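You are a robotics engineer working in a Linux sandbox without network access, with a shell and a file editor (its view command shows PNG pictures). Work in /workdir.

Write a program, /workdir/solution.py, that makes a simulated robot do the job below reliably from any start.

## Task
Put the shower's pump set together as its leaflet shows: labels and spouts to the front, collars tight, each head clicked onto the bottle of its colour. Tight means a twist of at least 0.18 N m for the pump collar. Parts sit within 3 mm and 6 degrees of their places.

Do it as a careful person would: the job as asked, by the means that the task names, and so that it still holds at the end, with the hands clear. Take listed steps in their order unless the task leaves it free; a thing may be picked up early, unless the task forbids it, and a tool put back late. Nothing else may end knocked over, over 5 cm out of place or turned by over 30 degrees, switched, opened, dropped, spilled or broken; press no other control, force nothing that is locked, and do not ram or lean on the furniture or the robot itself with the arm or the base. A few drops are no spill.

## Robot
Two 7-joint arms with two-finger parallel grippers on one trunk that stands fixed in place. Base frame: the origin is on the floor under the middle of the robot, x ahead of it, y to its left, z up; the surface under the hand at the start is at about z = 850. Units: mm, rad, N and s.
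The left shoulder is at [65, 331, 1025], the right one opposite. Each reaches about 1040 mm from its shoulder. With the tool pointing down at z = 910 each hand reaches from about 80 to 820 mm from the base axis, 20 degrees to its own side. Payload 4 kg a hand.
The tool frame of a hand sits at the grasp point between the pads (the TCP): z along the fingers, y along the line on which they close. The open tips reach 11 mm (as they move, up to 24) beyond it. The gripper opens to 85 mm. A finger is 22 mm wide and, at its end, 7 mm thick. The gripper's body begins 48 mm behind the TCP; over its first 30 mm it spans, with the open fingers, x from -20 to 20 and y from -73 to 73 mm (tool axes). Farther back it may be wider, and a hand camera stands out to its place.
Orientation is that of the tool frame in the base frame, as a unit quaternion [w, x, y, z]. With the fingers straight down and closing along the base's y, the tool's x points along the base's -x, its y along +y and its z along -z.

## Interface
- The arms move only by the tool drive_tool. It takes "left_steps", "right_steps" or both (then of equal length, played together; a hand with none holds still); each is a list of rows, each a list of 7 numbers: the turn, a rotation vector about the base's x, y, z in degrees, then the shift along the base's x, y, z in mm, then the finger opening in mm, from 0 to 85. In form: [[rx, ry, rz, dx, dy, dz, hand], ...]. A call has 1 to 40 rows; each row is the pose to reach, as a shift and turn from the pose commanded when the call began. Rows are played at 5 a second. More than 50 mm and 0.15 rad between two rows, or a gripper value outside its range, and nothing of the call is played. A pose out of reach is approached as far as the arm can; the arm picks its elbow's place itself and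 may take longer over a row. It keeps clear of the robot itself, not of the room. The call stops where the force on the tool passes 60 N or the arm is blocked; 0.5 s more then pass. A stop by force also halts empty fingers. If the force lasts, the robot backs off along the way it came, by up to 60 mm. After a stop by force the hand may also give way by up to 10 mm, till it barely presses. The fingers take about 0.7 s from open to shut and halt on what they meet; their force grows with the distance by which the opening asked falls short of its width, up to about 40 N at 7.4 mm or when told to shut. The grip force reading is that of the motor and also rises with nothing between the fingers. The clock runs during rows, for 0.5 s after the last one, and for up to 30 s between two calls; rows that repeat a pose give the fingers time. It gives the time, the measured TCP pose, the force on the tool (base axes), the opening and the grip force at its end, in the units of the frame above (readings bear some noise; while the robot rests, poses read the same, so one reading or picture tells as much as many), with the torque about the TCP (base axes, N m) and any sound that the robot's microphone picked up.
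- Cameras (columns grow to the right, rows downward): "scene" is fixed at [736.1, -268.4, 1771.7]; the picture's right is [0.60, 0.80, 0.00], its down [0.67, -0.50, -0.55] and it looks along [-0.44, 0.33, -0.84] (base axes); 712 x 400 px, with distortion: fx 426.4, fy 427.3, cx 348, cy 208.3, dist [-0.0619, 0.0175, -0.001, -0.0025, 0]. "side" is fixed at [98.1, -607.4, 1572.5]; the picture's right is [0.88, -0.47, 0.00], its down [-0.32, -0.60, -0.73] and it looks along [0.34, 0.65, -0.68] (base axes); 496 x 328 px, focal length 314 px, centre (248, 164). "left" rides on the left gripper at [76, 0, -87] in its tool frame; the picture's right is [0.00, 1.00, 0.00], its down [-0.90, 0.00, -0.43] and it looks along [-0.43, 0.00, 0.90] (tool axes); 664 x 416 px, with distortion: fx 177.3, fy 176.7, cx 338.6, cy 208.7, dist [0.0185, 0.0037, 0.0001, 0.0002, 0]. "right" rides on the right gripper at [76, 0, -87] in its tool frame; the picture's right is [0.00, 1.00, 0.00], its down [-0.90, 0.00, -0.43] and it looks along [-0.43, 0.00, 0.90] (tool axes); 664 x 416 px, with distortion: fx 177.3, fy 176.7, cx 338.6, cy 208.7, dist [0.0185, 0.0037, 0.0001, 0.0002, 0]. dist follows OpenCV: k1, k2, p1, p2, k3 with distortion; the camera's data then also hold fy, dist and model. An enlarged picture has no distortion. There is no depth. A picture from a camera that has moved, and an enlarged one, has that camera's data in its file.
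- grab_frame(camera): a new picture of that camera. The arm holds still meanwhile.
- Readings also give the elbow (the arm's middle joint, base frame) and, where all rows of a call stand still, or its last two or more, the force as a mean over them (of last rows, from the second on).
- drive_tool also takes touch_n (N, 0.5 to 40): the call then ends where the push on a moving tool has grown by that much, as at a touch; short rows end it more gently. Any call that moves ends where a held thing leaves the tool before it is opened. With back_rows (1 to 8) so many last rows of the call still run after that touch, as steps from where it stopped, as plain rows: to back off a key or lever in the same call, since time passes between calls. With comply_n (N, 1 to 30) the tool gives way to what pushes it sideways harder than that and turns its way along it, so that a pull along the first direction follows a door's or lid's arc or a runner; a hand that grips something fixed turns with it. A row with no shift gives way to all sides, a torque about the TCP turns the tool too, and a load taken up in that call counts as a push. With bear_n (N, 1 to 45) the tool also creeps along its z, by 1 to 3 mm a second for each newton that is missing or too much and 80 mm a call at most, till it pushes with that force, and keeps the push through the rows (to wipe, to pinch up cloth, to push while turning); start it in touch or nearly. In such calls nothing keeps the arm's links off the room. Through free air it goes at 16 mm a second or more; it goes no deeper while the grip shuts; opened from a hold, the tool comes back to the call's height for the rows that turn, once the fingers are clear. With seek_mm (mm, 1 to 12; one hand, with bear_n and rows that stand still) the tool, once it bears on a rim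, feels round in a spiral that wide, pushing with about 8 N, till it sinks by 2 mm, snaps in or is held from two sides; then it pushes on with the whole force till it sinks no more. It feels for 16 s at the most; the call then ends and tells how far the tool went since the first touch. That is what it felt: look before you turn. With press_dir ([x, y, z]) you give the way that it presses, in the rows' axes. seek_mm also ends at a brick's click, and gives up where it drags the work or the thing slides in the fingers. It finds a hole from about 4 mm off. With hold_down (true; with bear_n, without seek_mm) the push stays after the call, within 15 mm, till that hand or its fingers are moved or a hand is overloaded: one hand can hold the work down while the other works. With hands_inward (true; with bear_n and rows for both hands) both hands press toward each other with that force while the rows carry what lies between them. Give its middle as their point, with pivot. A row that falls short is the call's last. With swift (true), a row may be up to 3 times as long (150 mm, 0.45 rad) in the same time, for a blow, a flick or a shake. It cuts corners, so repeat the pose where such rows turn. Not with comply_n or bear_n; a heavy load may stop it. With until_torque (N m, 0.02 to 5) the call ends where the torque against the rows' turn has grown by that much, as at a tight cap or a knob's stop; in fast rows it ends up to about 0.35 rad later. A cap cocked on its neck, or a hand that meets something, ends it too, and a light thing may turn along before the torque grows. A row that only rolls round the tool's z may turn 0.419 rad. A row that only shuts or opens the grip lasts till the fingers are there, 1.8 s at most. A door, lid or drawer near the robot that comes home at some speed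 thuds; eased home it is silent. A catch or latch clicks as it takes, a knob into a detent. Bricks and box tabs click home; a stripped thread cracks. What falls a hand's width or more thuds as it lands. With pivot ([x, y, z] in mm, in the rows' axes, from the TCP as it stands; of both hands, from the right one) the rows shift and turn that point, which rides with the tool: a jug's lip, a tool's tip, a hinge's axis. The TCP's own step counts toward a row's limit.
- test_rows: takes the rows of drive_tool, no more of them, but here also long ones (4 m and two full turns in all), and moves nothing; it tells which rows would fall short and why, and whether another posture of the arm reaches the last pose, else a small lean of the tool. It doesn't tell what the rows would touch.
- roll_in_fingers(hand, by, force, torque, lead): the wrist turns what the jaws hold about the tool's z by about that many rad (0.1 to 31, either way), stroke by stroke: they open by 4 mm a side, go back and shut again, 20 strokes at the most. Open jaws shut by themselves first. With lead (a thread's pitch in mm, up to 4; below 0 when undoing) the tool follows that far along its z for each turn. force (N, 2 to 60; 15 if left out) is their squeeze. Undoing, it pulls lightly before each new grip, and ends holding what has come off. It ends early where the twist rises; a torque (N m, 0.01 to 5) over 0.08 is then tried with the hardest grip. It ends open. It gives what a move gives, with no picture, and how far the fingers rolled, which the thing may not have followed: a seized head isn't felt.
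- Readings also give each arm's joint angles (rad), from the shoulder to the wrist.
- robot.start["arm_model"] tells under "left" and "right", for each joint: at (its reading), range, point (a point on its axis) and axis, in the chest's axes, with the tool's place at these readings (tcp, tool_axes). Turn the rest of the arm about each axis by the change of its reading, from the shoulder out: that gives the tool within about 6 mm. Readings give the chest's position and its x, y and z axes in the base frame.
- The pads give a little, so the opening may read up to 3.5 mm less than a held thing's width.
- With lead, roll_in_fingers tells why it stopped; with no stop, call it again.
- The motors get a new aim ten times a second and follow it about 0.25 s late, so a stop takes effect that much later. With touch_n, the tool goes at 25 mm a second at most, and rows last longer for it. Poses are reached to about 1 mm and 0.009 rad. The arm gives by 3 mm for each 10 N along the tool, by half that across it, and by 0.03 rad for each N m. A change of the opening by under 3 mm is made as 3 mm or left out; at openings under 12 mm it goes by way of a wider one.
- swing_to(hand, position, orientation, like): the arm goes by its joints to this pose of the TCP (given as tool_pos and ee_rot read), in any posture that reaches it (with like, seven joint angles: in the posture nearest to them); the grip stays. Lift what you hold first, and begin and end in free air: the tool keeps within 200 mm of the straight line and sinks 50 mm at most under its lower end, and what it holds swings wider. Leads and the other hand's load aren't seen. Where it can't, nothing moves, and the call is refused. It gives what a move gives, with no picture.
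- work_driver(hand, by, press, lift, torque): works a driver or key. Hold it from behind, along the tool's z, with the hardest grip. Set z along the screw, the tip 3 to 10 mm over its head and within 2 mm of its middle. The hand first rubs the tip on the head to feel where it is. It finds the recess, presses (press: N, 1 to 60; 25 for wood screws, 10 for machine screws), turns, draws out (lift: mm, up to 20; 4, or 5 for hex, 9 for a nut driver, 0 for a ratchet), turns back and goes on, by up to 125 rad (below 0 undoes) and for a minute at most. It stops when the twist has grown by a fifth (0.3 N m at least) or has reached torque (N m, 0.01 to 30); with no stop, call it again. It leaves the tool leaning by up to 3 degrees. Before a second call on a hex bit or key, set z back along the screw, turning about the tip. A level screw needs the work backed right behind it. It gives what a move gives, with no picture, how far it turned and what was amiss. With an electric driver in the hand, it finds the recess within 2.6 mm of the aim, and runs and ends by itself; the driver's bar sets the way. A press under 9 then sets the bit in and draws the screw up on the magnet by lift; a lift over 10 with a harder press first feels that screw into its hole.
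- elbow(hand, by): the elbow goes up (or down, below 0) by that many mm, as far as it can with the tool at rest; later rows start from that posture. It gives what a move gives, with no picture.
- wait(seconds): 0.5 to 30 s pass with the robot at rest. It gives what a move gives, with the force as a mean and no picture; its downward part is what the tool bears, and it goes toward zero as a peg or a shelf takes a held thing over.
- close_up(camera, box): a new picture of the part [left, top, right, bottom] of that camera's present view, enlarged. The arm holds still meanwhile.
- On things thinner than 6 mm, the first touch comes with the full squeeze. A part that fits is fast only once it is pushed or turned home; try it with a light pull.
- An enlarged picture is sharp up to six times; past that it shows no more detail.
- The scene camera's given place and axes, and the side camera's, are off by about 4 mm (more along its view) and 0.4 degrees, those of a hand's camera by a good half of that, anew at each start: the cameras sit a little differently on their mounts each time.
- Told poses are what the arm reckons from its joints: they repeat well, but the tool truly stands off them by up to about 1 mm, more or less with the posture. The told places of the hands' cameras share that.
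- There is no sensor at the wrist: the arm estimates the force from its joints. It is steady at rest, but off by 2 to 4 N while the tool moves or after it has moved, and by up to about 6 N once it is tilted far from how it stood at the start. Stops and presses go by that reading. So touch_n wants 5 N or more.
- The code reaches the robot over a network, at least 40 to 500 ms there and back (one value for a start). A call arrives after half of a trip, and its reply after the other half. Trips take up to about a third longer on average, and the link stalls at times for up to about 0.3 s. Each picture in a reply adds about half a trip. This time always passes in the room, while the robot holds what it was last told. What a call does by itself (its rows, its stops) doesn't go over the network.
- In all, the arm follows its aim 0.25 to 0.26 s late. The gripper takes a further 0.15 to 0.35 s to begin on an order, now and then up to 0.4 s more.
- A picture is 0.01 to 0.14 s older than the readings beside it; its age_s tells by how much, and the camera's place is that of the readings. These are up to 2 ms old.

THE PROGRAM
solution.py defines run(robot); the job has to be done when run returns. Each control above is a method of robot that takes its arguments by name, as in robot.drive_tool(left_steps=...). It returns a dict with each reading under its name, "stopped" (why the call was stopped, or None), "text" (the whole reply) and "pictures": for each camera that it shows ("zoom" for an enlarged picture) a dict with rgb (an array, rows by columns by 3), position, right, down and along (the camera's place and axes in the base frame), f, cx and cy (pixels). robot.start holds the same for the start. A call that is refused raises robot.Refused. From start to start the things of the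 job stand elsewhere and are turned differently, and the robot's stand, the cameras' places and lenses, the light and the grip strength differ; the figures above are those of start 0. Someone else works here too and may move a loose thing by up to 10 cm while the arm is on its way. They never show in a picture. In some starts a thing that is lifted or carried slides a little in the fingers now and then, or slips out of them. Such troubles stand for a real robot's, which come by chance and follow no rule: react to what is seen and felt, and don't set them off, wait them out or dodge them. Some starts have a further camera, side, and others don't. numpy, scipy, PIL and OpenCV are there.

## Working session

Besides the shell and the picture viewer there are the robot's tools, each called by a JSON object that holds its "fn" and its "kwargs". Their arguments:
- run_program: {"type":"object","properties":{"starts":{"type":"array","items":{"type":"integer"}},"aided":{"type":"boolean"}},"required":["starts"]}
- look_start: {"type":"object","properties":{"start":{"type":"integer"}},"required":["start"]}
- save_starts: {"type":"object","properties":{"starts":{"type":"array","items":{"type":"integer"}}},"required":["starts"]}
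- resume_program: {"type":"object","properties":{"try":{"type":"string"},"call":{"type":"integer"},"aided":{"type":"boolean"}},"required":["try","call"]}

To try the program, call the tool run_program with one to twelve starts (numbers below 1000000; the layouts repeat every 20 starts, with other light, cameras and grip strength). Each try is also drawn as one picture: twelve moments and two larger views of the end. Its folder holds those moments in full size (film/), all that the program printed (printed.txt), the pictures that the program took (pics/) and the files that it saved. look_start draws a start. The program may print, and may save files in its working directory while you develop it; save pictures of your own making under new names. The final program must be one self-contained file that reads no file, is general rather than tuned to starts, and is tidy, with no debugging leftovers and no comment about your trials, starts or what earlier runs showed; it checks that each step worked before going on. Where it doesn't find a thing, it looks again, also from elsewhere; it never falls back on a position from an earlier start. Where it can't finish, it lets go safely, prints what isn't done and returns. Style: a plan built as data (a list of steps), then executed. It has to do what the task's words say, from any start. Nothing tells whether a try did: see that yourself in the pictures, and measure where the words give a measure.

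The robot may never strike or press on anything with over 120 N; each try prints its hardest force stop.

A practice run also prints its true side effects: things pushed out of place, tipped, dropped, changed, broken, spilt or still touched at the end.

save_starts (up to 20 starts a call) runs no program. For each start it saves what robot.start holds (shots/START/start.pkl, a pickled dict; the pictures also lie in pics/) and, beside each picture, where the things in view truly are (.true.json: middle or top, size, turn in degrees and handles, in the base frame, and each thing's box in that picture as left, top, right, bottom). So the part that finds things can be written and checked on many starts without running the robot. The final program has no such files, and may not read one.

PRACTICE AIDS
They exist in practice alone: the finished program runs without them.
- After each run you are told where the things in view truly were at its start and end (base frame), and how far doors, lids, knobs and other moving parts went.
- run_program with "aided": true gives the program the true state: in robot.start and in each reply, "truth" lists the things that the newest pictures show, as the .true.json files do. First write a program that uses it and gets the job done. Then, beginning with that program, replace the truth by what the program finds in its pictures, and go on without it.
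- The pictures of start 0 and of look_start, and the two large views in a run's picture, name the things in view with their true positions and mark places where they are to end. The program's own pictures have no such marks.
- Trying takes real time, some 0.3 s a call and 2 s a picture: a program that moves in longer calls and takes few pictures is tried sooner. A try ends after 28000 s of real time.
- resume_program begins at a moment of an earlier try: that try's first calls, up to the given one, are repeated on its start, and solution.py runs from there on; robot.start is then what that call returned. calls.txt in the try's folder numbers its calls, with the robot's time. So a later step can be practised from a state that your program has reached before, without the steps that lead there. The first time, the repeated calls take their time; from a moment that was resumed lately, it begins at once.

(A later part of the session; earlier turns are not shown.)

```bash
cd /workdir; grep -v '^   # ' runs/014_start1/out.txt | sed 's/  */ /g; s/0\./\./g' | cut -c1-200
```

```text
True /workdir/runs/014_start1
calibrated left [369.67 72.38 85. ] .953545 .9787955951264701 [ 75.97 -.42 -88.79]
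calibrated right [369.61 72.81 85.4 ] .9482412 .9854678764838631 [ 76.39 .18 -86.67]
label orange bottle [. . . .93]
label green bottle [. . . 1.]
label blue bottle [.02 . .96 .01]
PICK orange bottle [431.8 34.34 855.15] lean [-.02 -.02] yaw -9.0 moved [ .03 -.04 -. ] .70780504
grasp error [.44 .02 .45]
MEAS orange bottle hold [ .57 .09 .12 -.02 -.12 .07] base [-.46 -.2 -.32] off [-.01 -.19 . ] [.86, .89, .72, .7] [539, 503, 244, 192]
MEAS orange bottle hold [-.36 . .34 -.12 .15 -.16] base [-.22 -.24 -.11] off [.19 .17 .02] [.85, .88, .73, .78] [508, 605, 254, 177]
homed 5 [ .11 -.8 . ] [-.03 .64 . ]
DOWN orange bottle foot error [-.09 .3 .35] False
 TRUTH {'name': 'empty shampoo bottle', 'centre': [393.0, 149.0, 925.0], 'size': [52.0, 52.0, 114.0], 'yaw': -9.0, 'tilt': 0, 'foot_top_z': [868.0, 982.0]}
PICK green bottle [431.76 426.81 855.17] lean [.19 . ] yaw -89.7 moved [-.07 -.07 . ] .70262885
grasp error [ .03 -.4 .32]
MEAS green bottle hold [ .27 .02 -.18 .01 -.34 .06] base [-.28 -.08 -.1 ] off [.41 .18 .09] [.87, .87, .71, .77] [586, 612, 255, 163]
MEAS green bottle hold [-.22 .03 .21 -.05 .07 -.11] base [.26 .05 .16] off [ .14 .13 -.08] [.88, .86, .7, .77] [595, 627, 254, 161]
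homed 1 [.04 .09 . ] [-.07 .16 . ]
DOWN green bottle foot error [.04 .09 .31] False
 TRUTH {'name': 'empty conditioner bottle', 'centre': [393.0, 73.0, 925.0], 'size': [52.0, 52.0, 114.0], 'yaw': -9.0, 'tilt': 0, 'foot_top_z': [868.0, 982.0]}
PICK blue bottle [414.91 255.14 855.17] lean [-.05 .27] yaw -163.4 moved [.13 .4 . ] .68434215
grasp error [-.11 -.24 -.17]
MEAS blue bottle hold [-.56 .25 .08 .02 .41 .21] base [ .54 -.07 .18] off [-.35 -.05 -.17] [.91, .8, .75, .68] [287, 514, 252, 237]
MEAS blue bottle hold [-.02 .07 .11 .05 .01 .05] base [-.11 -.04 .21] off [-.22 -.06 -.31] [.92, .79, .75, .7] [290, 539, 238, 239]
homed 4 [ .08 -.27 . ] [-.31 -. . ]
DOWN blue bottle foot error [-.02 -.47 -.11] False
 TRUTH {'name': 'empty body wash bottle', 'centre': [393.0, -4.0, 925.0], 'size': [52.0, 52.0, 114.0], 'yaw': -9.0, 'tilt': 0, 'foot_top_z': [868.0, 982.0]}
PICK barrel [35.36 374.24 855.12] lean [-.35 1.09] yaw -.0 moved [ .55 -.7 . ] .8210064
grasp error [ .49 -.5 -.02]
MEAS barrel hold [ .02 .26 .2 -.03 -.12 . ] base [-.13 .69 .06] off [ .07 .28 -.23] [.77, .68, .82, .79] [286, 217, 263, 217]
MEAS barrel hold [-.16 .01 .21 .01 .13 . ] base [ .06 -.18 -.13] off [.12 . .05] [.79, .69, .76, .78] [247, 209, 167, 110]
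homed 3 [ .31 -.1 . ] [-.17 -.1 . ]
DOWN barrel foot error [ .11 -.2 .01] False
 TRUTH {'name': 'empty shampoo bottle', 'centre': [393.0, 149.0, 925.0], 'size': [52.0, 52.0, 114.0], 'yaw': -9.0, 'tilt': 0, 'foot_top_z': [868.0, 982.0]}
 TRUTH {'name': 'pump barrel', 'centre': [393.0, 149.0, 929.0], 'size': [24.0, 23.0, 11.0], 'yaw': -9.0, 'tilt': 0, 'foot_top_z': [874.0, 984.0]}
PICK barrel [35.42 249.42 855.16] lean [.9 .33] yaw .0 moved [.48 .27 . ] .7604057
grasp error [ .87 -.08 .63]
MEAS barrel hold [ .5 .06 -.06 .41 .09 . ] base [ . .32 -.05] off [ .13 .42 -.2 ] [.78, .66, .81, .78] [282, 216, 261, 211]
MEAS barrel hold [-.31 .02 .59 .01 .1 . ] base [-.06 -.03 -.06] off [ .26 .18 -.02] [.79, .67, .77, .72] [248, 206, 169, 106]
homed 3 [.16 .33 . ] [-.29 .16 . ]
DOWN barrel foot error [-.39 -.28 1.9 ] False
 TRUTH {'name': 'pump barrel', 'centre': [393.0, 73.0, 929.0], 'size': [24.0, 23.0, 11.0], 'yaw': -91.0, 'tilt': 0, 'foot_top_z': [874.0, 984.0]}
 TRUTH {'name': 'empty conditioner bottle', 'centre': [394.0, 73.0, 925.0], 'size': [52.0, 52.0, 114.0], 'yaw': -9.0, 'tilt': 0, 'foot_top_z': [868.0, 982.0]}
PICK barrel [35.05 312.04 855.15] lean [1.25 .44] yaw .0 moved [.7 .18 .01] .80109566
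grasp error [.2 .15 .36]
MEAS barrel hold [ .29 -.13 -.19 -.2 .04 . ] base [-.12 -.27 .04] off [ .06 -.02 -.54] [.8, .71, .81, .78] [281, 211, 261, 199]
MEAS barrel hold [-.06 -.01 .08 .01 -.02 . ] base [ .16 -.23 .03] off [-.18 -.27 -.29] [.79, .73, .76, .75] [247, 251, 168, 99]
homed 5 [-.69 -.56 -. ] [-.42 -.17 . ]
DOWN barrel foot error [ .11 -.11 .37] False
 TRUTH {'name': 'pump barrel', 'centre': [394.0, -4.0, 929.0], 'size': [24.0, 23.0, 11.0], 'yaw': -89.0, 'tilt': 0, 'foot_top_z': [874.0, 984.0]}
 TRUTH {'name': 'empty body wash bottle', 'centre': [393.0, -4.0, 925.0], 'size': [52.0, 52.0, 114.0], 'yaw': -9.0, 'tilt': 0, 'foot_top_z': [868.0, 982.0]}
PICK spring [ 317.14 -241.71 855.2 ] lean [.01 .01] yaw .0 moved [-2.9 .88 . ] .08942881542033952
grasp error [-.14 .32 .3 ]
MEAS spring hold [ .14 .01 -.63 -. .15 . ] base [-.14 .65 .14] off [ .32 -.38 .3 ] [.83, .72, .23, .63] [105, 131, 25, 27]
MEAS spring hold [ .96 .01 -1.09 -.02 -.49 . ] base [ .17 -.12 -.08] off [ .22 .06 -.11] [.74, .73, .13, .09] [77, 116, 25, 27]
homed 5 [-.53 .94 -. ] [ .13 -.18 . ]
DOWN spring foot error [ .47 -.29 .89] False
 TRUTH {'name': 'empty shampoo bottle', 'centre': [393.0, 149.0, 925.0], 'size': [52.0, 52.0, 114.0], 'yaw': -9.0, 'tilt': 0, 'foot_top_z': [868.0, 982.0]}
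 TRUTH {'name': 'pump barrel', 'centre': [393.0, 15.0, 929.0], 'size': [24.0, 23.0, 11.0], 'yaw': -9.0, 'tilt': 0, 'foot_top_z': [874.0, 984.0]}
PICK spring [ 236.07 -146.66 855.21] lean [ .02 -. ] yaw -.0 moved [.91 .09 . ] .8227195679858317
grasp error [-.27 .27 .2 ]
MEAS spring hold [ .12 -.01 -.37 -.02 -.86 . ] base [.12 .22 .09] off [ .12 -.38 .32] [.86, .76, .6, .48] [105, 120, 50, 27]
MEAS spring hold [ .13 -.01 -.45 .03 -1.5 . ] base [ .64 .12 -.21] off [-.61 .21 .23] [.76, .75, .69, .49] [84, 121, 50, 27]
homed 1 [ .18 .12 -. ] [ .01 -.01 . ]
DOWN spring foot error [-.22 .42 .68] False
 TRUTH {'name': 'pump barrel', 'centre': [393.0, 72.0, 929.0], 'size': [24.0, 23.0, 11.0], 'yaw': -9.0, 'tilt': 0, 'foot_top_z': [874.0, 984.0]}
 TRUTH {'name': 'pump spring', 'centre': [393.0, 72.0, 957.0], 'size': [12.0, 12.0, 22.0], 'yaw': -174.0, 'tilt': 0, 'foot_top_z': [946.0, 968.0]}
 TRUTH {'name': 'empty conditioner bottle', 'centre': [394.0, 72.0, 925.0], 'size': [52.0, 52.0, 114.0], 'yaw': -9.0, 'tilt': 0, 'foot_top_z': [868.0, 982.0]}
PICK spring [ 43.86 -399.21 85.2 ] lean [. .01] yaw .0 moved [.53 .09 . ] .8213829388824978
grasp error [.03 .01 .2 ]
MEAS spring hold [-.06 -.01 -1.08 -.01 -2.57 . ] base [ .19 .92 -.07] off [-. .06 .06] [.83, .76, .74, .65] [105, 122, 48, 28]
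MEAS spring hold [ .18 .12 -.47 -.01 .03 . ] base [ .58 -.43 -.03] off [-.61 .56 .06] [.73, .75, .73, .48] [76, 122, 47, 25]
homed 1 [-.02 .11 . ] [-.19 -. . ]
DOWN spring foot error [-.42 -.39 .72] False
 TRUTH {'name': 'pump barrel', 'centre': [394.0, -4.0, 929.0], 'size': [24.0, 23.0, 11.0], 'yaw': -89.0, 'tilt': 0, 'foot_top_z': [874.0, 984.0]}
 TRUTH {'name': 'pump spring', 'centre': [393.0, -4.0, 957.0], 'size': [12.0, 12.0, 22.0], 'yaw': -16.0, 'tilt': 0, 'foot_top_z': [946.0, 968.0]}
 TRUTH {'name': 'empty body wash bottle', 'centre': [393.0, -4.0, 925.0], 'size': [52.0, 52.0, 114.0], 'yaw': -9.0, 'tilt': 0, 'foot_top_z': [868.0, 982.0]}
PICK piston [ 318.47 -346.82 855.17] lean [.04 .01] yaw .0 moved [.47 .28 . ] .9582588159842912
grasp error [-.18 .26 -.05]
MEAS piston hold [-.19 .06 .26 -.21 .27 . ] base [-.12 .13 .31] off [ .25 -.01 .17] [.85, .71, .89, .78] [118, 136, 132, 102]
MEAS piston hold [ .4 -.1 -.49 -.17 -.27 . ] base [.21 .08 .09] off [-.01 -.04 .12] [.82, .72, .9, .75] [108, 117, 134, 102]
homed 1 [.03 .21 . ] [-.06 -.1 . ]
DOWN piston foot error [-.37 -.09 .28] False
 TRUTH {'name': 'empty shampoo bottle', 'centre': [393.0, 149.0, 925.0], 'size': [52.0, 52.0, 114.0], 'yaw': -9.0, 'tilt': 0, 'foot_top_z': [868.0, 982.0]}
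 TRUTH {'name': 'pump barrel', 'centre': [393.0, 15.0, 929.0], 'size': [24.0, 23.0, 11.0], 'yaw': -9.0, 'tilt': 0, 'foot_top_z': [874.0, 984.0]}
 TRUTH {'name': 'pump piston', 'centre': [393.0, 149.0, 994.0], 'size': [12.0, 12.0, 44.0], 'yaw': 27.0, 'tilt': 0, 'foot_top_z': [972.0, 1017.0]}
PICK piston [ 27.57 -327.76 855.15] lean [.03 .05] yaw .0 moved [ .77 -.06 -. ] .9510269773935057
grasp error [-.01 -.42 .58]
MEAS piston hold [-.35 -.02 .42 .08 .32 . ] base [-.82 -.64 .56] off [.39 .01 .12] [.85, .78, .88, .79] [118, 109, 138, 104]
MEAS piston hold [ .16 .05 -.23 .01 -.06 . ] base [-.08 .09 .17] off [ .38 -.23 .03] [.84, .69, .9, .78] [112, 111, 138, 104]
homed 1 [ .08 .01 -. ] [.16 .3 . ]
DOWN piston foot error [.08 .11 .34] False
 TRUTH {'name': 'pump barrel', 'centre': [393.0, 72.0, 929.0], 'size': [24.0, 23.0, 11.0], 'yaw': -9.0, 'tilt': 0, 'foot_top_z': [874.0, 984.0]}
 TRUTH {'name': 'pump spring', 'centre': [393.0, 72.0, 957.0], 'size': [12.0, 12.0, 22.0], 'yaw': -174.0, 'tilt': 0, 'foot_top_z': [946.0, 968.0]}
 TRUTH {'name': 'pump piston', 'centre': [393.0, 72.0, 99.0], 'size': [12.0, 12.0, 44.0], 'yaw': 141.0, 'tilt': 0, 'foot_top_z': [968.0, 1012.0]}
 TRUTH {'name': 'empty conditioner bottle', 'centre': [394.0, 72.0, 925.0], 'size': [52.0, 52.0, 114.0], 'yaw': -9.0, 'tilt': 0, 'foot_top_z': [868.0, 982.0]}
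PICK piston [ 217.4 -201.63 85.18] lean [ .03 -.05] yaw -.0 moved [.59 .09 . ] .9163939031687404
grasp error [-.05 .26 .14]
MEAS piston hold [-.48 .01 .22 -.17 .25 . ] base [-.71 -.33 .37] off [ .57 .03 -.33] [.85, .8, .92, .81] [119, 96, 136, 104]
MEAS piston hold [ .21 -.02 -.28 -.06 -.07 . ] base [ .46 -.2 .06] off [ .14 .15 -.41] [.79, .74, .91, .72] [107, 99, 137, 104]
homed 1 [ .01 .09 -. ] [ .05 -.1 . ]
DOWN piston foot error [ .41 -.01 -.04] False
 TRUTH {'name': 'pump piston', 'centre': [394.0, -4.0, 99.0], 'size': [12.0, 12.0, 44.0], 'yaw': -135.0, 'tilt': 0, 'foot_top_z': [968.0, 1012.0]}
 TRUTH {'name': 'pump barrel', 'centre': [394.0, -4.0, 929.0], 'size': [24.0, 23.0, 11.0], 'yaw': -89.0, 'tilt': 0, 'foot_top_z': [874.0, 984.0]}
 TRUTH {'name': 'pump spring', 'centre': [393.0, -4.0, 957.0], 'size': [12.0, 12.0, 22.0], 'yaw': -16.0, 'tilt': 0, 'foot_top_z': [946.0, 968.0]}
 TRUTH {'name': 'empty body wash bottle', 'centre': [393.0, -4.0, 925.0], 'size': [52.0, 52.0, 114.0], 'yaw': -9.0, 'tilt': 0, 'foot_top_z': [868.0, 982.0]}
```

```bash
cd /workdir && ls -la . src dev runs | head -100
```

```text
.:
total 100
drwxr-xr-x  9 agent agent  4096 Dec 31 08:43 .
drwxr-xr-x 22 root  root   4096 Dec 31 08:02 ..
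drwxr-xr-x  2 agent agent  4096 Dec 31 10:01 dev
-rw-r--r--  1 agent agent   772 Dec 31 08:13 mont.py
drwxr-xr-x  2 agent agent  4096 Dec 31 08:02 pics
drwxr-xr-x 28 agent agent  4096 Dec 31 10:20 runs
drwxr-xr-x 22 agent agent  4096 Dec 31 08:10 shots
-rw-r--r--  1 agent agent 56861 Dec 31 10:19 solution.py
drwxr-xr-x  2 agent agent  4096 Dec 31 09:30 src
drwxr-xr-x  3 agent agent  4096 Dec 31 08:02 start0
drwxr-xr-x  2 agent agent  4096 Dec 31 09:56 v

dev:
total 168
drwxr-xr-x 2 agent agent  4096 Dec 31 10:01 .
drwxr-xr-x 9 agent agent  4096 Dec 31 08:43 ..
-rw-r--r-- 1 agent agent  2768 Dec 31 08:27 ba.py
-rw-r--r-- 1 agent agent  2641 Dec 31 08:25 base.py
-rw-r--r-- 1 agent agent  1089 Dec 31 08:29 base2.py
-rw-r--r-- 1 agent agent   686 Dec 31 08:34 cal6.pkl
-rw-r--r-- 1 agent agent   686 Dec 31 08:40 cal6b.pkl
-rw-r--r-- 1 agent agent   686 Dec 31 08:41 cal6c.pkl
-rw-r--r-- 1 agent agent  4601 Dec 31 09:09 cal8.pkl
-rw-r--r-- 1 agent agent   754 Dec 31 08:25 e1.py
-rw-r--r-- 1 agent agent  2794 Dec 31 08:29 e2.py
-rw-r--r-- 1 agent agent  1238 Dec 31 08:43 e3.py
-rw-r--r-- 1 agent agent  1166 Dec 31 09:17 e4.py
-rw-r--r-- 1 agent agent  7116 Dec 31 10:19 e5.py
-rw-r--r-- 1 agent agent  1784 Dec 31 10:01 e6.py
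-rw-r--r-- 1 agent agent 38930 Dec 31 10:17 found8.pkl
-rw-r--r-- 1 agent agent  4861 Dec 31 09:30 lib.py
-rw-r--r-- 1 agent agent  1630 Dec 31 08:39 m1.py
-rw-r--r-- 1 agent agent  4174 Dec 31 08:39 m2.py
-rw-r--r-- 1 agent agent  3942 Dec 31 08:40 m3.py
-rw-r--r-- 1 agent agent  1312 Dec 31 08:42 m4.py
-rw-r--r-- 1 agent agent  3618 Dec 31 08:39 meas.py
-rw-r--r-- 1 agent agent  2838 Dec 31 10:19 rec.py
-rw-r--r-- 1 agent agent  1488 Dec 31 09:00 t1.py
-rw-r--r-- 1 agent agent   510 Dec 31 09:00 t2.py
-rw-r--r-- 1 agent agent  1742 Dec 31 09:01 t3.py
-rw-r--r-- 1 agent agent  2217 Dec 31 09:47 t4.py
-rw-r--r-- 1 agent agent  1626 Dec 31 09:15 t5.py
-rw-r--r-- 1 agent agent   463 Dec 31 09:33 t6.py

runs:
total 112
drwxr-xr-x 28 agent agent 4096 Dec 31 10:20 .
drwxr-xr-x  9 agent agent 4096 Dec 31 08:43 ..
drwxr-xr-x  3 agent agent 4096 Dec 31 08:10 002_start1
drwxr-xr-x  4 agent agent 4096 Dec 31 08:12 003_start0
drwxr-xr-x  4 agent agent 4096 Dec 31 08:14 004_start0
drwxr-xr-x  4 agent agent 4096 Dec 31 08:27 005_start0
drwxr-xr-x  4 agent agent 4096 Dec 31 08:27 005_start26
drwxr-xr-x  4 agent agent 4096 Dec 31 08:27 005_start3
drwxr-xr-x  4 agent agent 4096 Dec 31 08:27 005_start5
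drwxr-xr-x  4 agent agent 4096 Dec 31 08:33 006_start0
drwxr-xr-x  4 agent agent 4096 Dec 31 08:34 006_start14
drwxr-xr-x  4 agent agent 4096 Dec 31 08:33 006_start8
drwxr-xr-x  4 agent agent 4096 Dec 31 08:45 007_start1
drwxr-xr-x  4 agent agent 4096 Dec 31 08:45 007_start2
drwxr-xr-x  4 agent agent 4096 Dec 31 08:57 008_start10
drwxr-xr-x  4 agent agent 4096 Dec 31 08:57 008_start11
drwxr-xr-x  4 agent agent 4096 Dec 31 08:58 008_start12
drwxr-xr-x  4 agent agent 4096 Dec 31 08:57 008_start13
drwxr-xr-x  4 agent agent 4096 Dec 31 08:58 008_start4
drwxr-xr-x  4 agent agent 4096 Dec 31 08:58 008_start6
drwxr-xr-x  4 agent agent 4096 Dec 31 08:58 008_start7
drwxr-xr-x  4 agent agent 4096 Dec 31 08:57 008_start9
drwxr-xr-x  4 agent agent 4096 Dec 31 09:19 009_start1
drwxr-xr-x  4 agent agent 4096 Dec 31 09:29 010_start1
drwxr-xr-x  4 agent agent 4096 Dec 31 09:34 011_start1
drwxr-xr-x  4 agent agent 4096 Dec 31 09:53 012_start1
drwxr-xr-x  4 agent agent 4096 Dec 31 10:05 013_start1
drwxr-xr-x  4 agent agent 4096 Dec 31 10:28 014_start1

src:
total 68
drwxr-xr-x 2 agent agent  4096 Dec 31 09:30 .
drwxr-xr-x 9 agent agent  4096 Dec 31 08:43 ..
-rw-r--r-- 1 agent agent  8316 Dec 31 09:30 10_geometry.py
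-rw-r--r-- 1 agent agent  5050 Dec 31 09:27 20_shapes.py
-rw-r--r-- 1 agent agent 13896 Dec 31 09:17 30_vision.py
-rw-r--r-- 1 agent agent  8050 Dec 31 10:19 35_things.py
-rw-r--r-- 1 agent agent  6850 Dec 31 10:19 40_arm.py
-rw-r--r-- 1 agent agent  4745 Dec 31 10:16 50_survey.py
```

```bash
cd /workdir && cat src/10_geometry.py src/20_shapes.py
```

```text
import functools
import itertools
from dataclasses import dataclass, field

import cv2
import numpy as np
from scipy.optimize import least_squares
from scipy.spatial.transform import Rotation

# ---------------------------------------------------------------------------
# Geometry. Lengths are in mm, angles in degrees, poses are 4 x 4 matrices.
# ---------------------------------------------------------------------------

UP = np.array([0.0, 0.0, 1.0])
norm = np.linalg.norm
inv = np.linalg.inv


def unit(v):
    return v / (norm(v, axis=-1, keepdims=True) + 1e-12)


def wrap(angle):
    return (angle + 180.0) % 360.0 - 180.0


def heading(v):
    return float(np.degrees(np.arctan2(v[1], v[0])))


def angle_between(a, b):
    return float(np.degrees(np.arccos(np.clip(unit(a) @ unit(b), -1.0, 1.0))))


def shift(x=0.0, y=0.0, z=0.0):
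    pose = np.eye(4)
    pose[:3, 3] = x, y, z
    return pose


def turn(x=0.0, y=0.0, z=0.0):
    pose = np.eye(4)
    pose[:3, :3] = cv2.Rodrigues(np.radians([x, y, z]).astype(float))[0]
    return pose


def turn_vector(pose):
    return Rotation.from_matrix(pose[:3, :3]).as_rotvec(degrees=True)


def turn_onto(a, b):
    """The least turn that takes direction a to direction b."""
    return turn(*(unit(np.cross(a, b)) * angle_between(a, b)))


def carry(pose, points):
    return np.asarray(points, float) @ pose[:3, :3].T + pose[:3, 3]


def lean_of(pose):
    return angle_between(pose[:3, 2], UP)


def span(low, high, step):
    return np.linspace(low, high, int(round(abs(high - low) / step)) + 1)


def grid(*axes):
    return np.stack(np.meshgrid(*axes, indexing="ij"), -1).reshape(-1, len(axes)).astype(float)


# An edge is a table of samples: point, tangent, radius, slope. Where the radius
# is not zero, the point lies on the axis of a round body and the edge is that
# body's outline as the camera sees it.


def line(a, b, r0=0.0, r1=0.0, step=1.2):
    a, b = np.array(a, float), np.array(b, float)
    length = norm(b - a)
    count = max(2, int(length / step))
    t = ((np.arange(count) + 0.5) / count)[:, None]
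    slope = (abs(r1) - abs(r0)) / length
    return np.hstack([a + t * (b - a), 0 * t + unit(b - a), r0 + t * (r1 - r0), 0 * t + slope])


def flanks(a, b, r0, r1, step=1.2):
    return np.vstack([line(a, b, r0, r1, step), line(a, b, -r0, -r1, step)])


def ring(z, r, x=0.0, y=0.0, step=1.2):
    t = np.linspace(0, 2 * np.pi, max(12, int(2 * np.pi * r / step)), endpoint=False)
    c, s, o = np.cos(t), np.sin(t), 0 * t
    return np.stack([x + r * c, y + r * s, z + o, -s, c, o, o, o], 1)


def polygon(corners, step=3.0):
    return np.vstack([line(a, b, step=step) for a, b in zip(corners, np.roll(corners, 1, 0))])


def rectangle(x, y, z, half_x, half_y, step=3.0):
    signs = ((-1, -1), (1, -1), (1, 1), (-1, 1))
    return polygon([(x + i * half_x, y + j * half_y, z) for i, j in signs], step)


class Rod:
    """A solid cylinder or cut cone from a to b; plain numbers are heights on the z axis."""

    def __init__(self, a, b, r0, r1=None):
        self.a, self.b = (UP * end if np.isscalar(end) else np.array(end, float) for end in (a, b))
        self.r0, self.r1 = r0, r0 if r1 is None else r1
        self.length, self.axis = norm(self.b - self.a), unit(self.b - self.a)

    def distance(self, points):
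        offset = points - self.a
        along = offset @ self.axis
        radial = np.sqrt(np.maximum(np.einsum("...i,...i", offset, offset) - along**2, 0))
        side = radial - self.r0 - (self.r1 - self.r0) * np.clip(along / self.length, 0, 1)
        end = np.maximum(-along, along - self.length)
        return np.where((side > 0) & (end > 0), np.hypot(side, end), np.maximum(side, end))

    def outline(self):
        return [flanks(self.a, self.b, self.r0, self.r1)]

    def surface(self):
        step = max(4.0, max(self.r0, self.r1) / 3.5)
        frame = shift(*self.a) @ turn_onto(UP, self.axis)
        heights = span(0, self.length, min(step, self.length))
        rings = [(z, np.interp(z, (0, self.length), (self.r0, self.r1))) for z in heights]
        rings += [(z, r) for z, top in (rings[0], rings[-1]) for r in np.arange(step / 2, top, step)]
        return carry(frame, np.vstack([ring(z, r, step=step)[:, :3] for z, r in rings]))


class Block:
    """A solid box between two corners, with its edges rounded by a radius."""

    def __init__(self, low, high, radius=0.0):
        self.middle = (np.array(low, float) + high) / 2
        self.half = abs(np.array(high, float) - low) / 2
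        self.radius = radius

    def distance(self, points):
        q = abs(points - self.middle) - self.half + self.radius
        return norm(np.maximum(q, 0), axis=-1) + np.minimum(q.max(-1), 0) - self.radius

    def outline(self):
        if not self.radius:
            return []
        corners = self.middle + grid((-1, 1), (-1, 1), (-1, 1)) * (self.half - self.radius)
        pairs = [(a, b) for a, b in itertools.combinations(corners, 2) if np.sum(a != b) == 1]
        return [flanks(a, b, self.radius, self.radius, 2.5) for a, b in pairs]

    def surface(self):
        step = max(4.0, np.median(self.half) / 2.2)
        points = grid(*(span(-h, h, min(step, 2 * h)) for h in self.half))
        return self.middle + points[(abs(points) > self.half - 1e-6).any(1)]


class Placed:
    """A solid at a pose within its body."""

    def __init__(self, solid, pose):
        self.solid, self.pose = solid, pose

    def distance(self, points):
        return self.solid.distance(carry(inv(self.pose), points))

    def surface(self):
        return carry(self.pose, self.solid.surface())


class Shape:
    """A rigid body: the solids that it is made of and the edges that show in pictures."""

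    def __init__(self, solids, edges=(), outlined=True):
        self.solids = solids
        self.edges = np.vstack([*edges, *(e for solid in solids if outlined for e in solid.outline())])
        self.skin = self.surface()
        self.middle = (self.skin.min(0) + self.skin.max(0)) / 2
        self.half = self.skin.max(0) - self.middle
        self.reach = norm(self.skin - self.middle, axis=1).max()

    def surface(self):
        points = np.vstack([solid.surface() for solid in self.solids])
        return points[self.distance(points) > -0.1]

    def distance(self, points):
        return np.min([solid.distance(points) for solid in self.solids], 0)

    def gap(self, pose, points, limit):
        """The distance of each point from the body at that pose, up to a limit."""
        local = carry(inv(pose), points)
        near = np.all(abs(local - self.middle) < self.half + limit, -1)
        gaps = np.full(near.shape, float(limit))
        if near.any():
            gaps[near] = np.minimum(self.distance(local[near]), limit)
        return gaps

    def hides(self, pose, points, eye, margin=-0.12):
        """Which points the body hides from the eye."""
        rays = unit(eye - points)
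        to_middle = carry(pose, self.middle) - points
        nearest = np.sum(to_middle * rays, 1)
        tested = (norm(to_middle - rays * nearest[:, None], axis=1) < self.reach + 1) & (nearest > -self.reach)
        steps = np.arange(0, 2 * self.reach, min(2.5, max(1.0, self.reach / 30)))
        along = np.maximum(nearest[tested] - self.reach, 0.6)[:, None] + steps
        along = np.minimum(along, norm(eye - points[tested], axis=1)[:, None] - 25)
        marched = points[tested, None] + rays[tested, None] * along[..., None]
        tested[tested] = (self.gap(pose, marched, 3.0) < margin).any(1)
        return tested

    def contour(self, pose, eye):
        """Points and tangents of all edges as seen from the eye, and which of them exist."""
        points, tangents = carry(pose, self.edges[:, :3]), self.edges[:, 3:6] @ pose[:3, :3].T
        radius, slope = self.edges[:, 6:7], self.edges[:, 7:8]
        along = np.sum((eye - points) * tangents, 1, keepdims=True)
        across = eye - points - along * tangents
        cosine = (abs(radius) + slope * along) / (norm(across, axis=1, keepdims=True) + 1e-9)
        sine = np.sign(radius) * np.sqrt(np.maximum(1 - cosine**2, 0))
        outward = cosine * unit(across) + sine * np.cross(tangents, unit(across))
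        return points + abs(radius) * outward, tangents + slope * outward, abs(cosine[:, 0]) < 0.97


# ---------------------------------------------------------------------------
# The shapes of the kit. Each origin is the middle of the foot; the front is -y.
# ---------------------------------------------------------------------------

POCKETS = {"orange": (-76, 24), "green": (0, 24), "blue": (76, 24)}
FUNNEL_SOCKET, BRUSH_SOCKET = (-40, -34), (45, -34)
CADDY_FLOOR, TRAY_FLOOR, NOMINAL_TABLE = 16.0, 5.0, 850.0


def post(x, y, low, high, radius):
    return Rod((x, y, low), (x, y, high), radius)


def caddy_shape():
    solids, edges = [Block((-120, -60, 0), (120, 60, CADDY_FLOOR), 2)], []
    for (x, y), top, outer, inner in ((FUNNEL_SOCKET, 40, 10.3, 4.9), (BRUSH_SOCKET, 44, 11.8, 6.4)):
        solids.append(post(x, y, CADDY_FLOOR, top, outer))
        edges += [ring(top, outer, x, y), ring(top, inner, x, y)]
    for x, y in POCKETS.values():
        edges += [rectangle(x, y, 41.7, half, half) for half in (26.85, 32.7)]
        for side in (-1, 1):
            solids.append(Block((x + side * 26.85, y - 32.7, 16), (x + side * 32.7, y + 32.7, 41.7)))
            solids.append(Block((x - 32.7, y + side * 26.85, 16), (x + 32.7, y + side * 32.7, 41.7)))
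    return Shape(solids, edges)


def tray_shape(holders):
    solids = [Block((-125, -130, 0), (125, 130, TRAY_FLOOR))]
    for side in (-1, 1):
        solids.append(Block((side * 122, -130, 0), (side * 125, 130, 9)))
        solids.append(Block((-125, side * 127, 0), (125, side * 130, 9)))
    solids += [post(x, y, TRAY_FLOOR, top, radius) for x, y, top, radius in holders]
    rims = [ring(top, radius, x, y, 3.0) for x, y, top, radius in holders]
    return Shape(solids, [rectangle(0, 0, z, 124.8, 129.8, 5.0) for z in (0, 9)] + rims)


def tip_of(opening):
    """How far the finger tips reach beyond the TCP; they swing on links of 57.5 mm."""
    return np.sqrt(57.5**2 - (opening / 2 - 5.7) ** 2) - 33.6


@functools.lru_cache(maxsize=64)
def gripper_shape(opening):
    """The hand in its tool frame: palm, wrist, plug, camera and both fingers."""
    tip, y = tip_of(opening), opening / 2 - 0.1
    solids = [
        Block((-20, -43, -102), (20, 43, -48)),
        Rod(-200, -101, 39),
        Block((-57, -16, -120), (-28, 16, -82)),
        Block((38, -8, -127), (70, 8, -100)),
        Block((63, -15, -116), (98, 15, -82)),
        Block((30, -47, -170), (80, 47, -143)),
    ]
    edges = []
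    for s in (-1, 1):
        solids += [
            Block((-11, s * y, tip - 37.5), (11, s * (y + 6.7), tip)),
            Block((-7.5, s * (y + 6), tip - 38), (7.5, s * (y + 13.8), tip - 5)),
            Block((-17, s * (y + 2), tip - 56), (17, s * (y + 16), tip - 37)),
            Block((-19.5, s * 8, -50), (19.5, s * (y + 16), tip - 56)),
            Rod((0, s * (y + 26), tip - 48), (0, s * (58 + y / 6), -62 - y / 2), 10),
        ]
        edges += [
            line((-10.5, s * y, tip - 8), (-10.5, s * y, tip - 28)),
            line((11, s * (y + 1.5), tip - 2.95), (11, s * (y + 6), tip - 2.95), step=0.25),
            line((11, s * (y + 6.7), tip - 3), (11, s * (y + 6.7), tip - 20)),
            line((11, s * (y + 1.58), tip - 4), (11, s * (y + 1.58), tip - 28)),
        ]
    return Shape(solids, edges, outlined=False)


CADDY = caddy_shape()
SMALL_PARTS_TRAY = tray_shape(
    [(-42, y, 13, 9.8) for y in (92, 37, -18)] + [(-92, y, 11, 9.8) for y in (92, 38, -16)]
)
TALL_PARTS_TRAY = tray_shape(
    [(-1, y, 35, 6.3) for y in (-90, -28, 34)] + [(-80, -68.5, 26, 7), (-79, 20.5, 32, 9)]
)
LEAFLET_LEAN = turn(y=30.5)
LEAFLET = Shape(
    [Placed(Block((0, -212, 0), (6, 212, 303)), LEAFLET_LEAN)],
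    [polygon(carry(LEAFLET_LEAN, [(0, -212, 0), (0, 212, 0), (0, 212, 303), (0, -212, 303)]), 6.0)],
    outlined=False,
)
BOTTLE = Shape(
    [Block((-25.85, -25.85, 0), (25.85, 25.85, 100), 6), Rod(100, 114, 12.4)],
    [ring(114, 12.4), ring(114, 10), ring(100, 12.4)],
)
BARREL = Shape(
    [Rod(108.3, 110.3, 12.25), Rod(69.5, 108.3, 9.1), Rod(62, 69.5, 2.7, 9.1), Rod(0, 62, 2.7)],
    [ring(110.3, 12.25), ring(108.3, 12.25), ring(110.3, 6.5), ring(69.5, 9.1), ring(0, 2.7)],
)
SPRING = Shape([Rod(0, 22, 5.9)], [ring(0, 5.9), ring(22, 5.9)])
PISTON = Shape(
    [Rod(0, 0.8, 5.3, 6.05), Rod(0.8, 10, 6.05), Rod(10, 43.1, 4.1), Rod(43.1, 44, 4.1, 3.35)],
    [ring(0.8, 6.05, step=0.8), ring(10, 6.05, step=0.8), ring(43.1, 4.1), ring(44, 3.35, step=0.5)],
)
COLLAR = Shape(
    [Rod(0, 13.6, 15.9), Rod(13.6, 16.9, 15.9, 15), Rod(16.9, 21, 15, 7.6)],
    [ring(0, 15.9), ring(16.9, 15), ring(21, 4.75, step=0.6)],
)
HEAD = Shape(
    [
        Rod(0, 16.5, 11),
        Rod(16.5, 18, 11, 9.5),
        Rod((0, -8, 13), (0, -30, 12), 3.8, 3.7),
        Rod((0, -30, 12), (0, -37.3, 8), 3.7, 3.3),
    ],
    [ring(0, 11), ring(16.5, 11), ring(18, 9.5)],
)
FUNNEL = Shape(
    [Rod(46, 56, 21), Rod(24, 46, 4.4, 21), Rod(0, 24, 4.4)],
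    [ring(56, 21), ring(56, 18.5), ring(46, 21), ring(0, 4.4)],
)
BRUSH = Shape(
    [Rod(68, 106, 10.45), Rod(60, 68, 1.2), Rod(0, 60, 6.03)],
    [ring(106, 10.1), ring(68, 10.45), ring(0, 6.03)],
)
```

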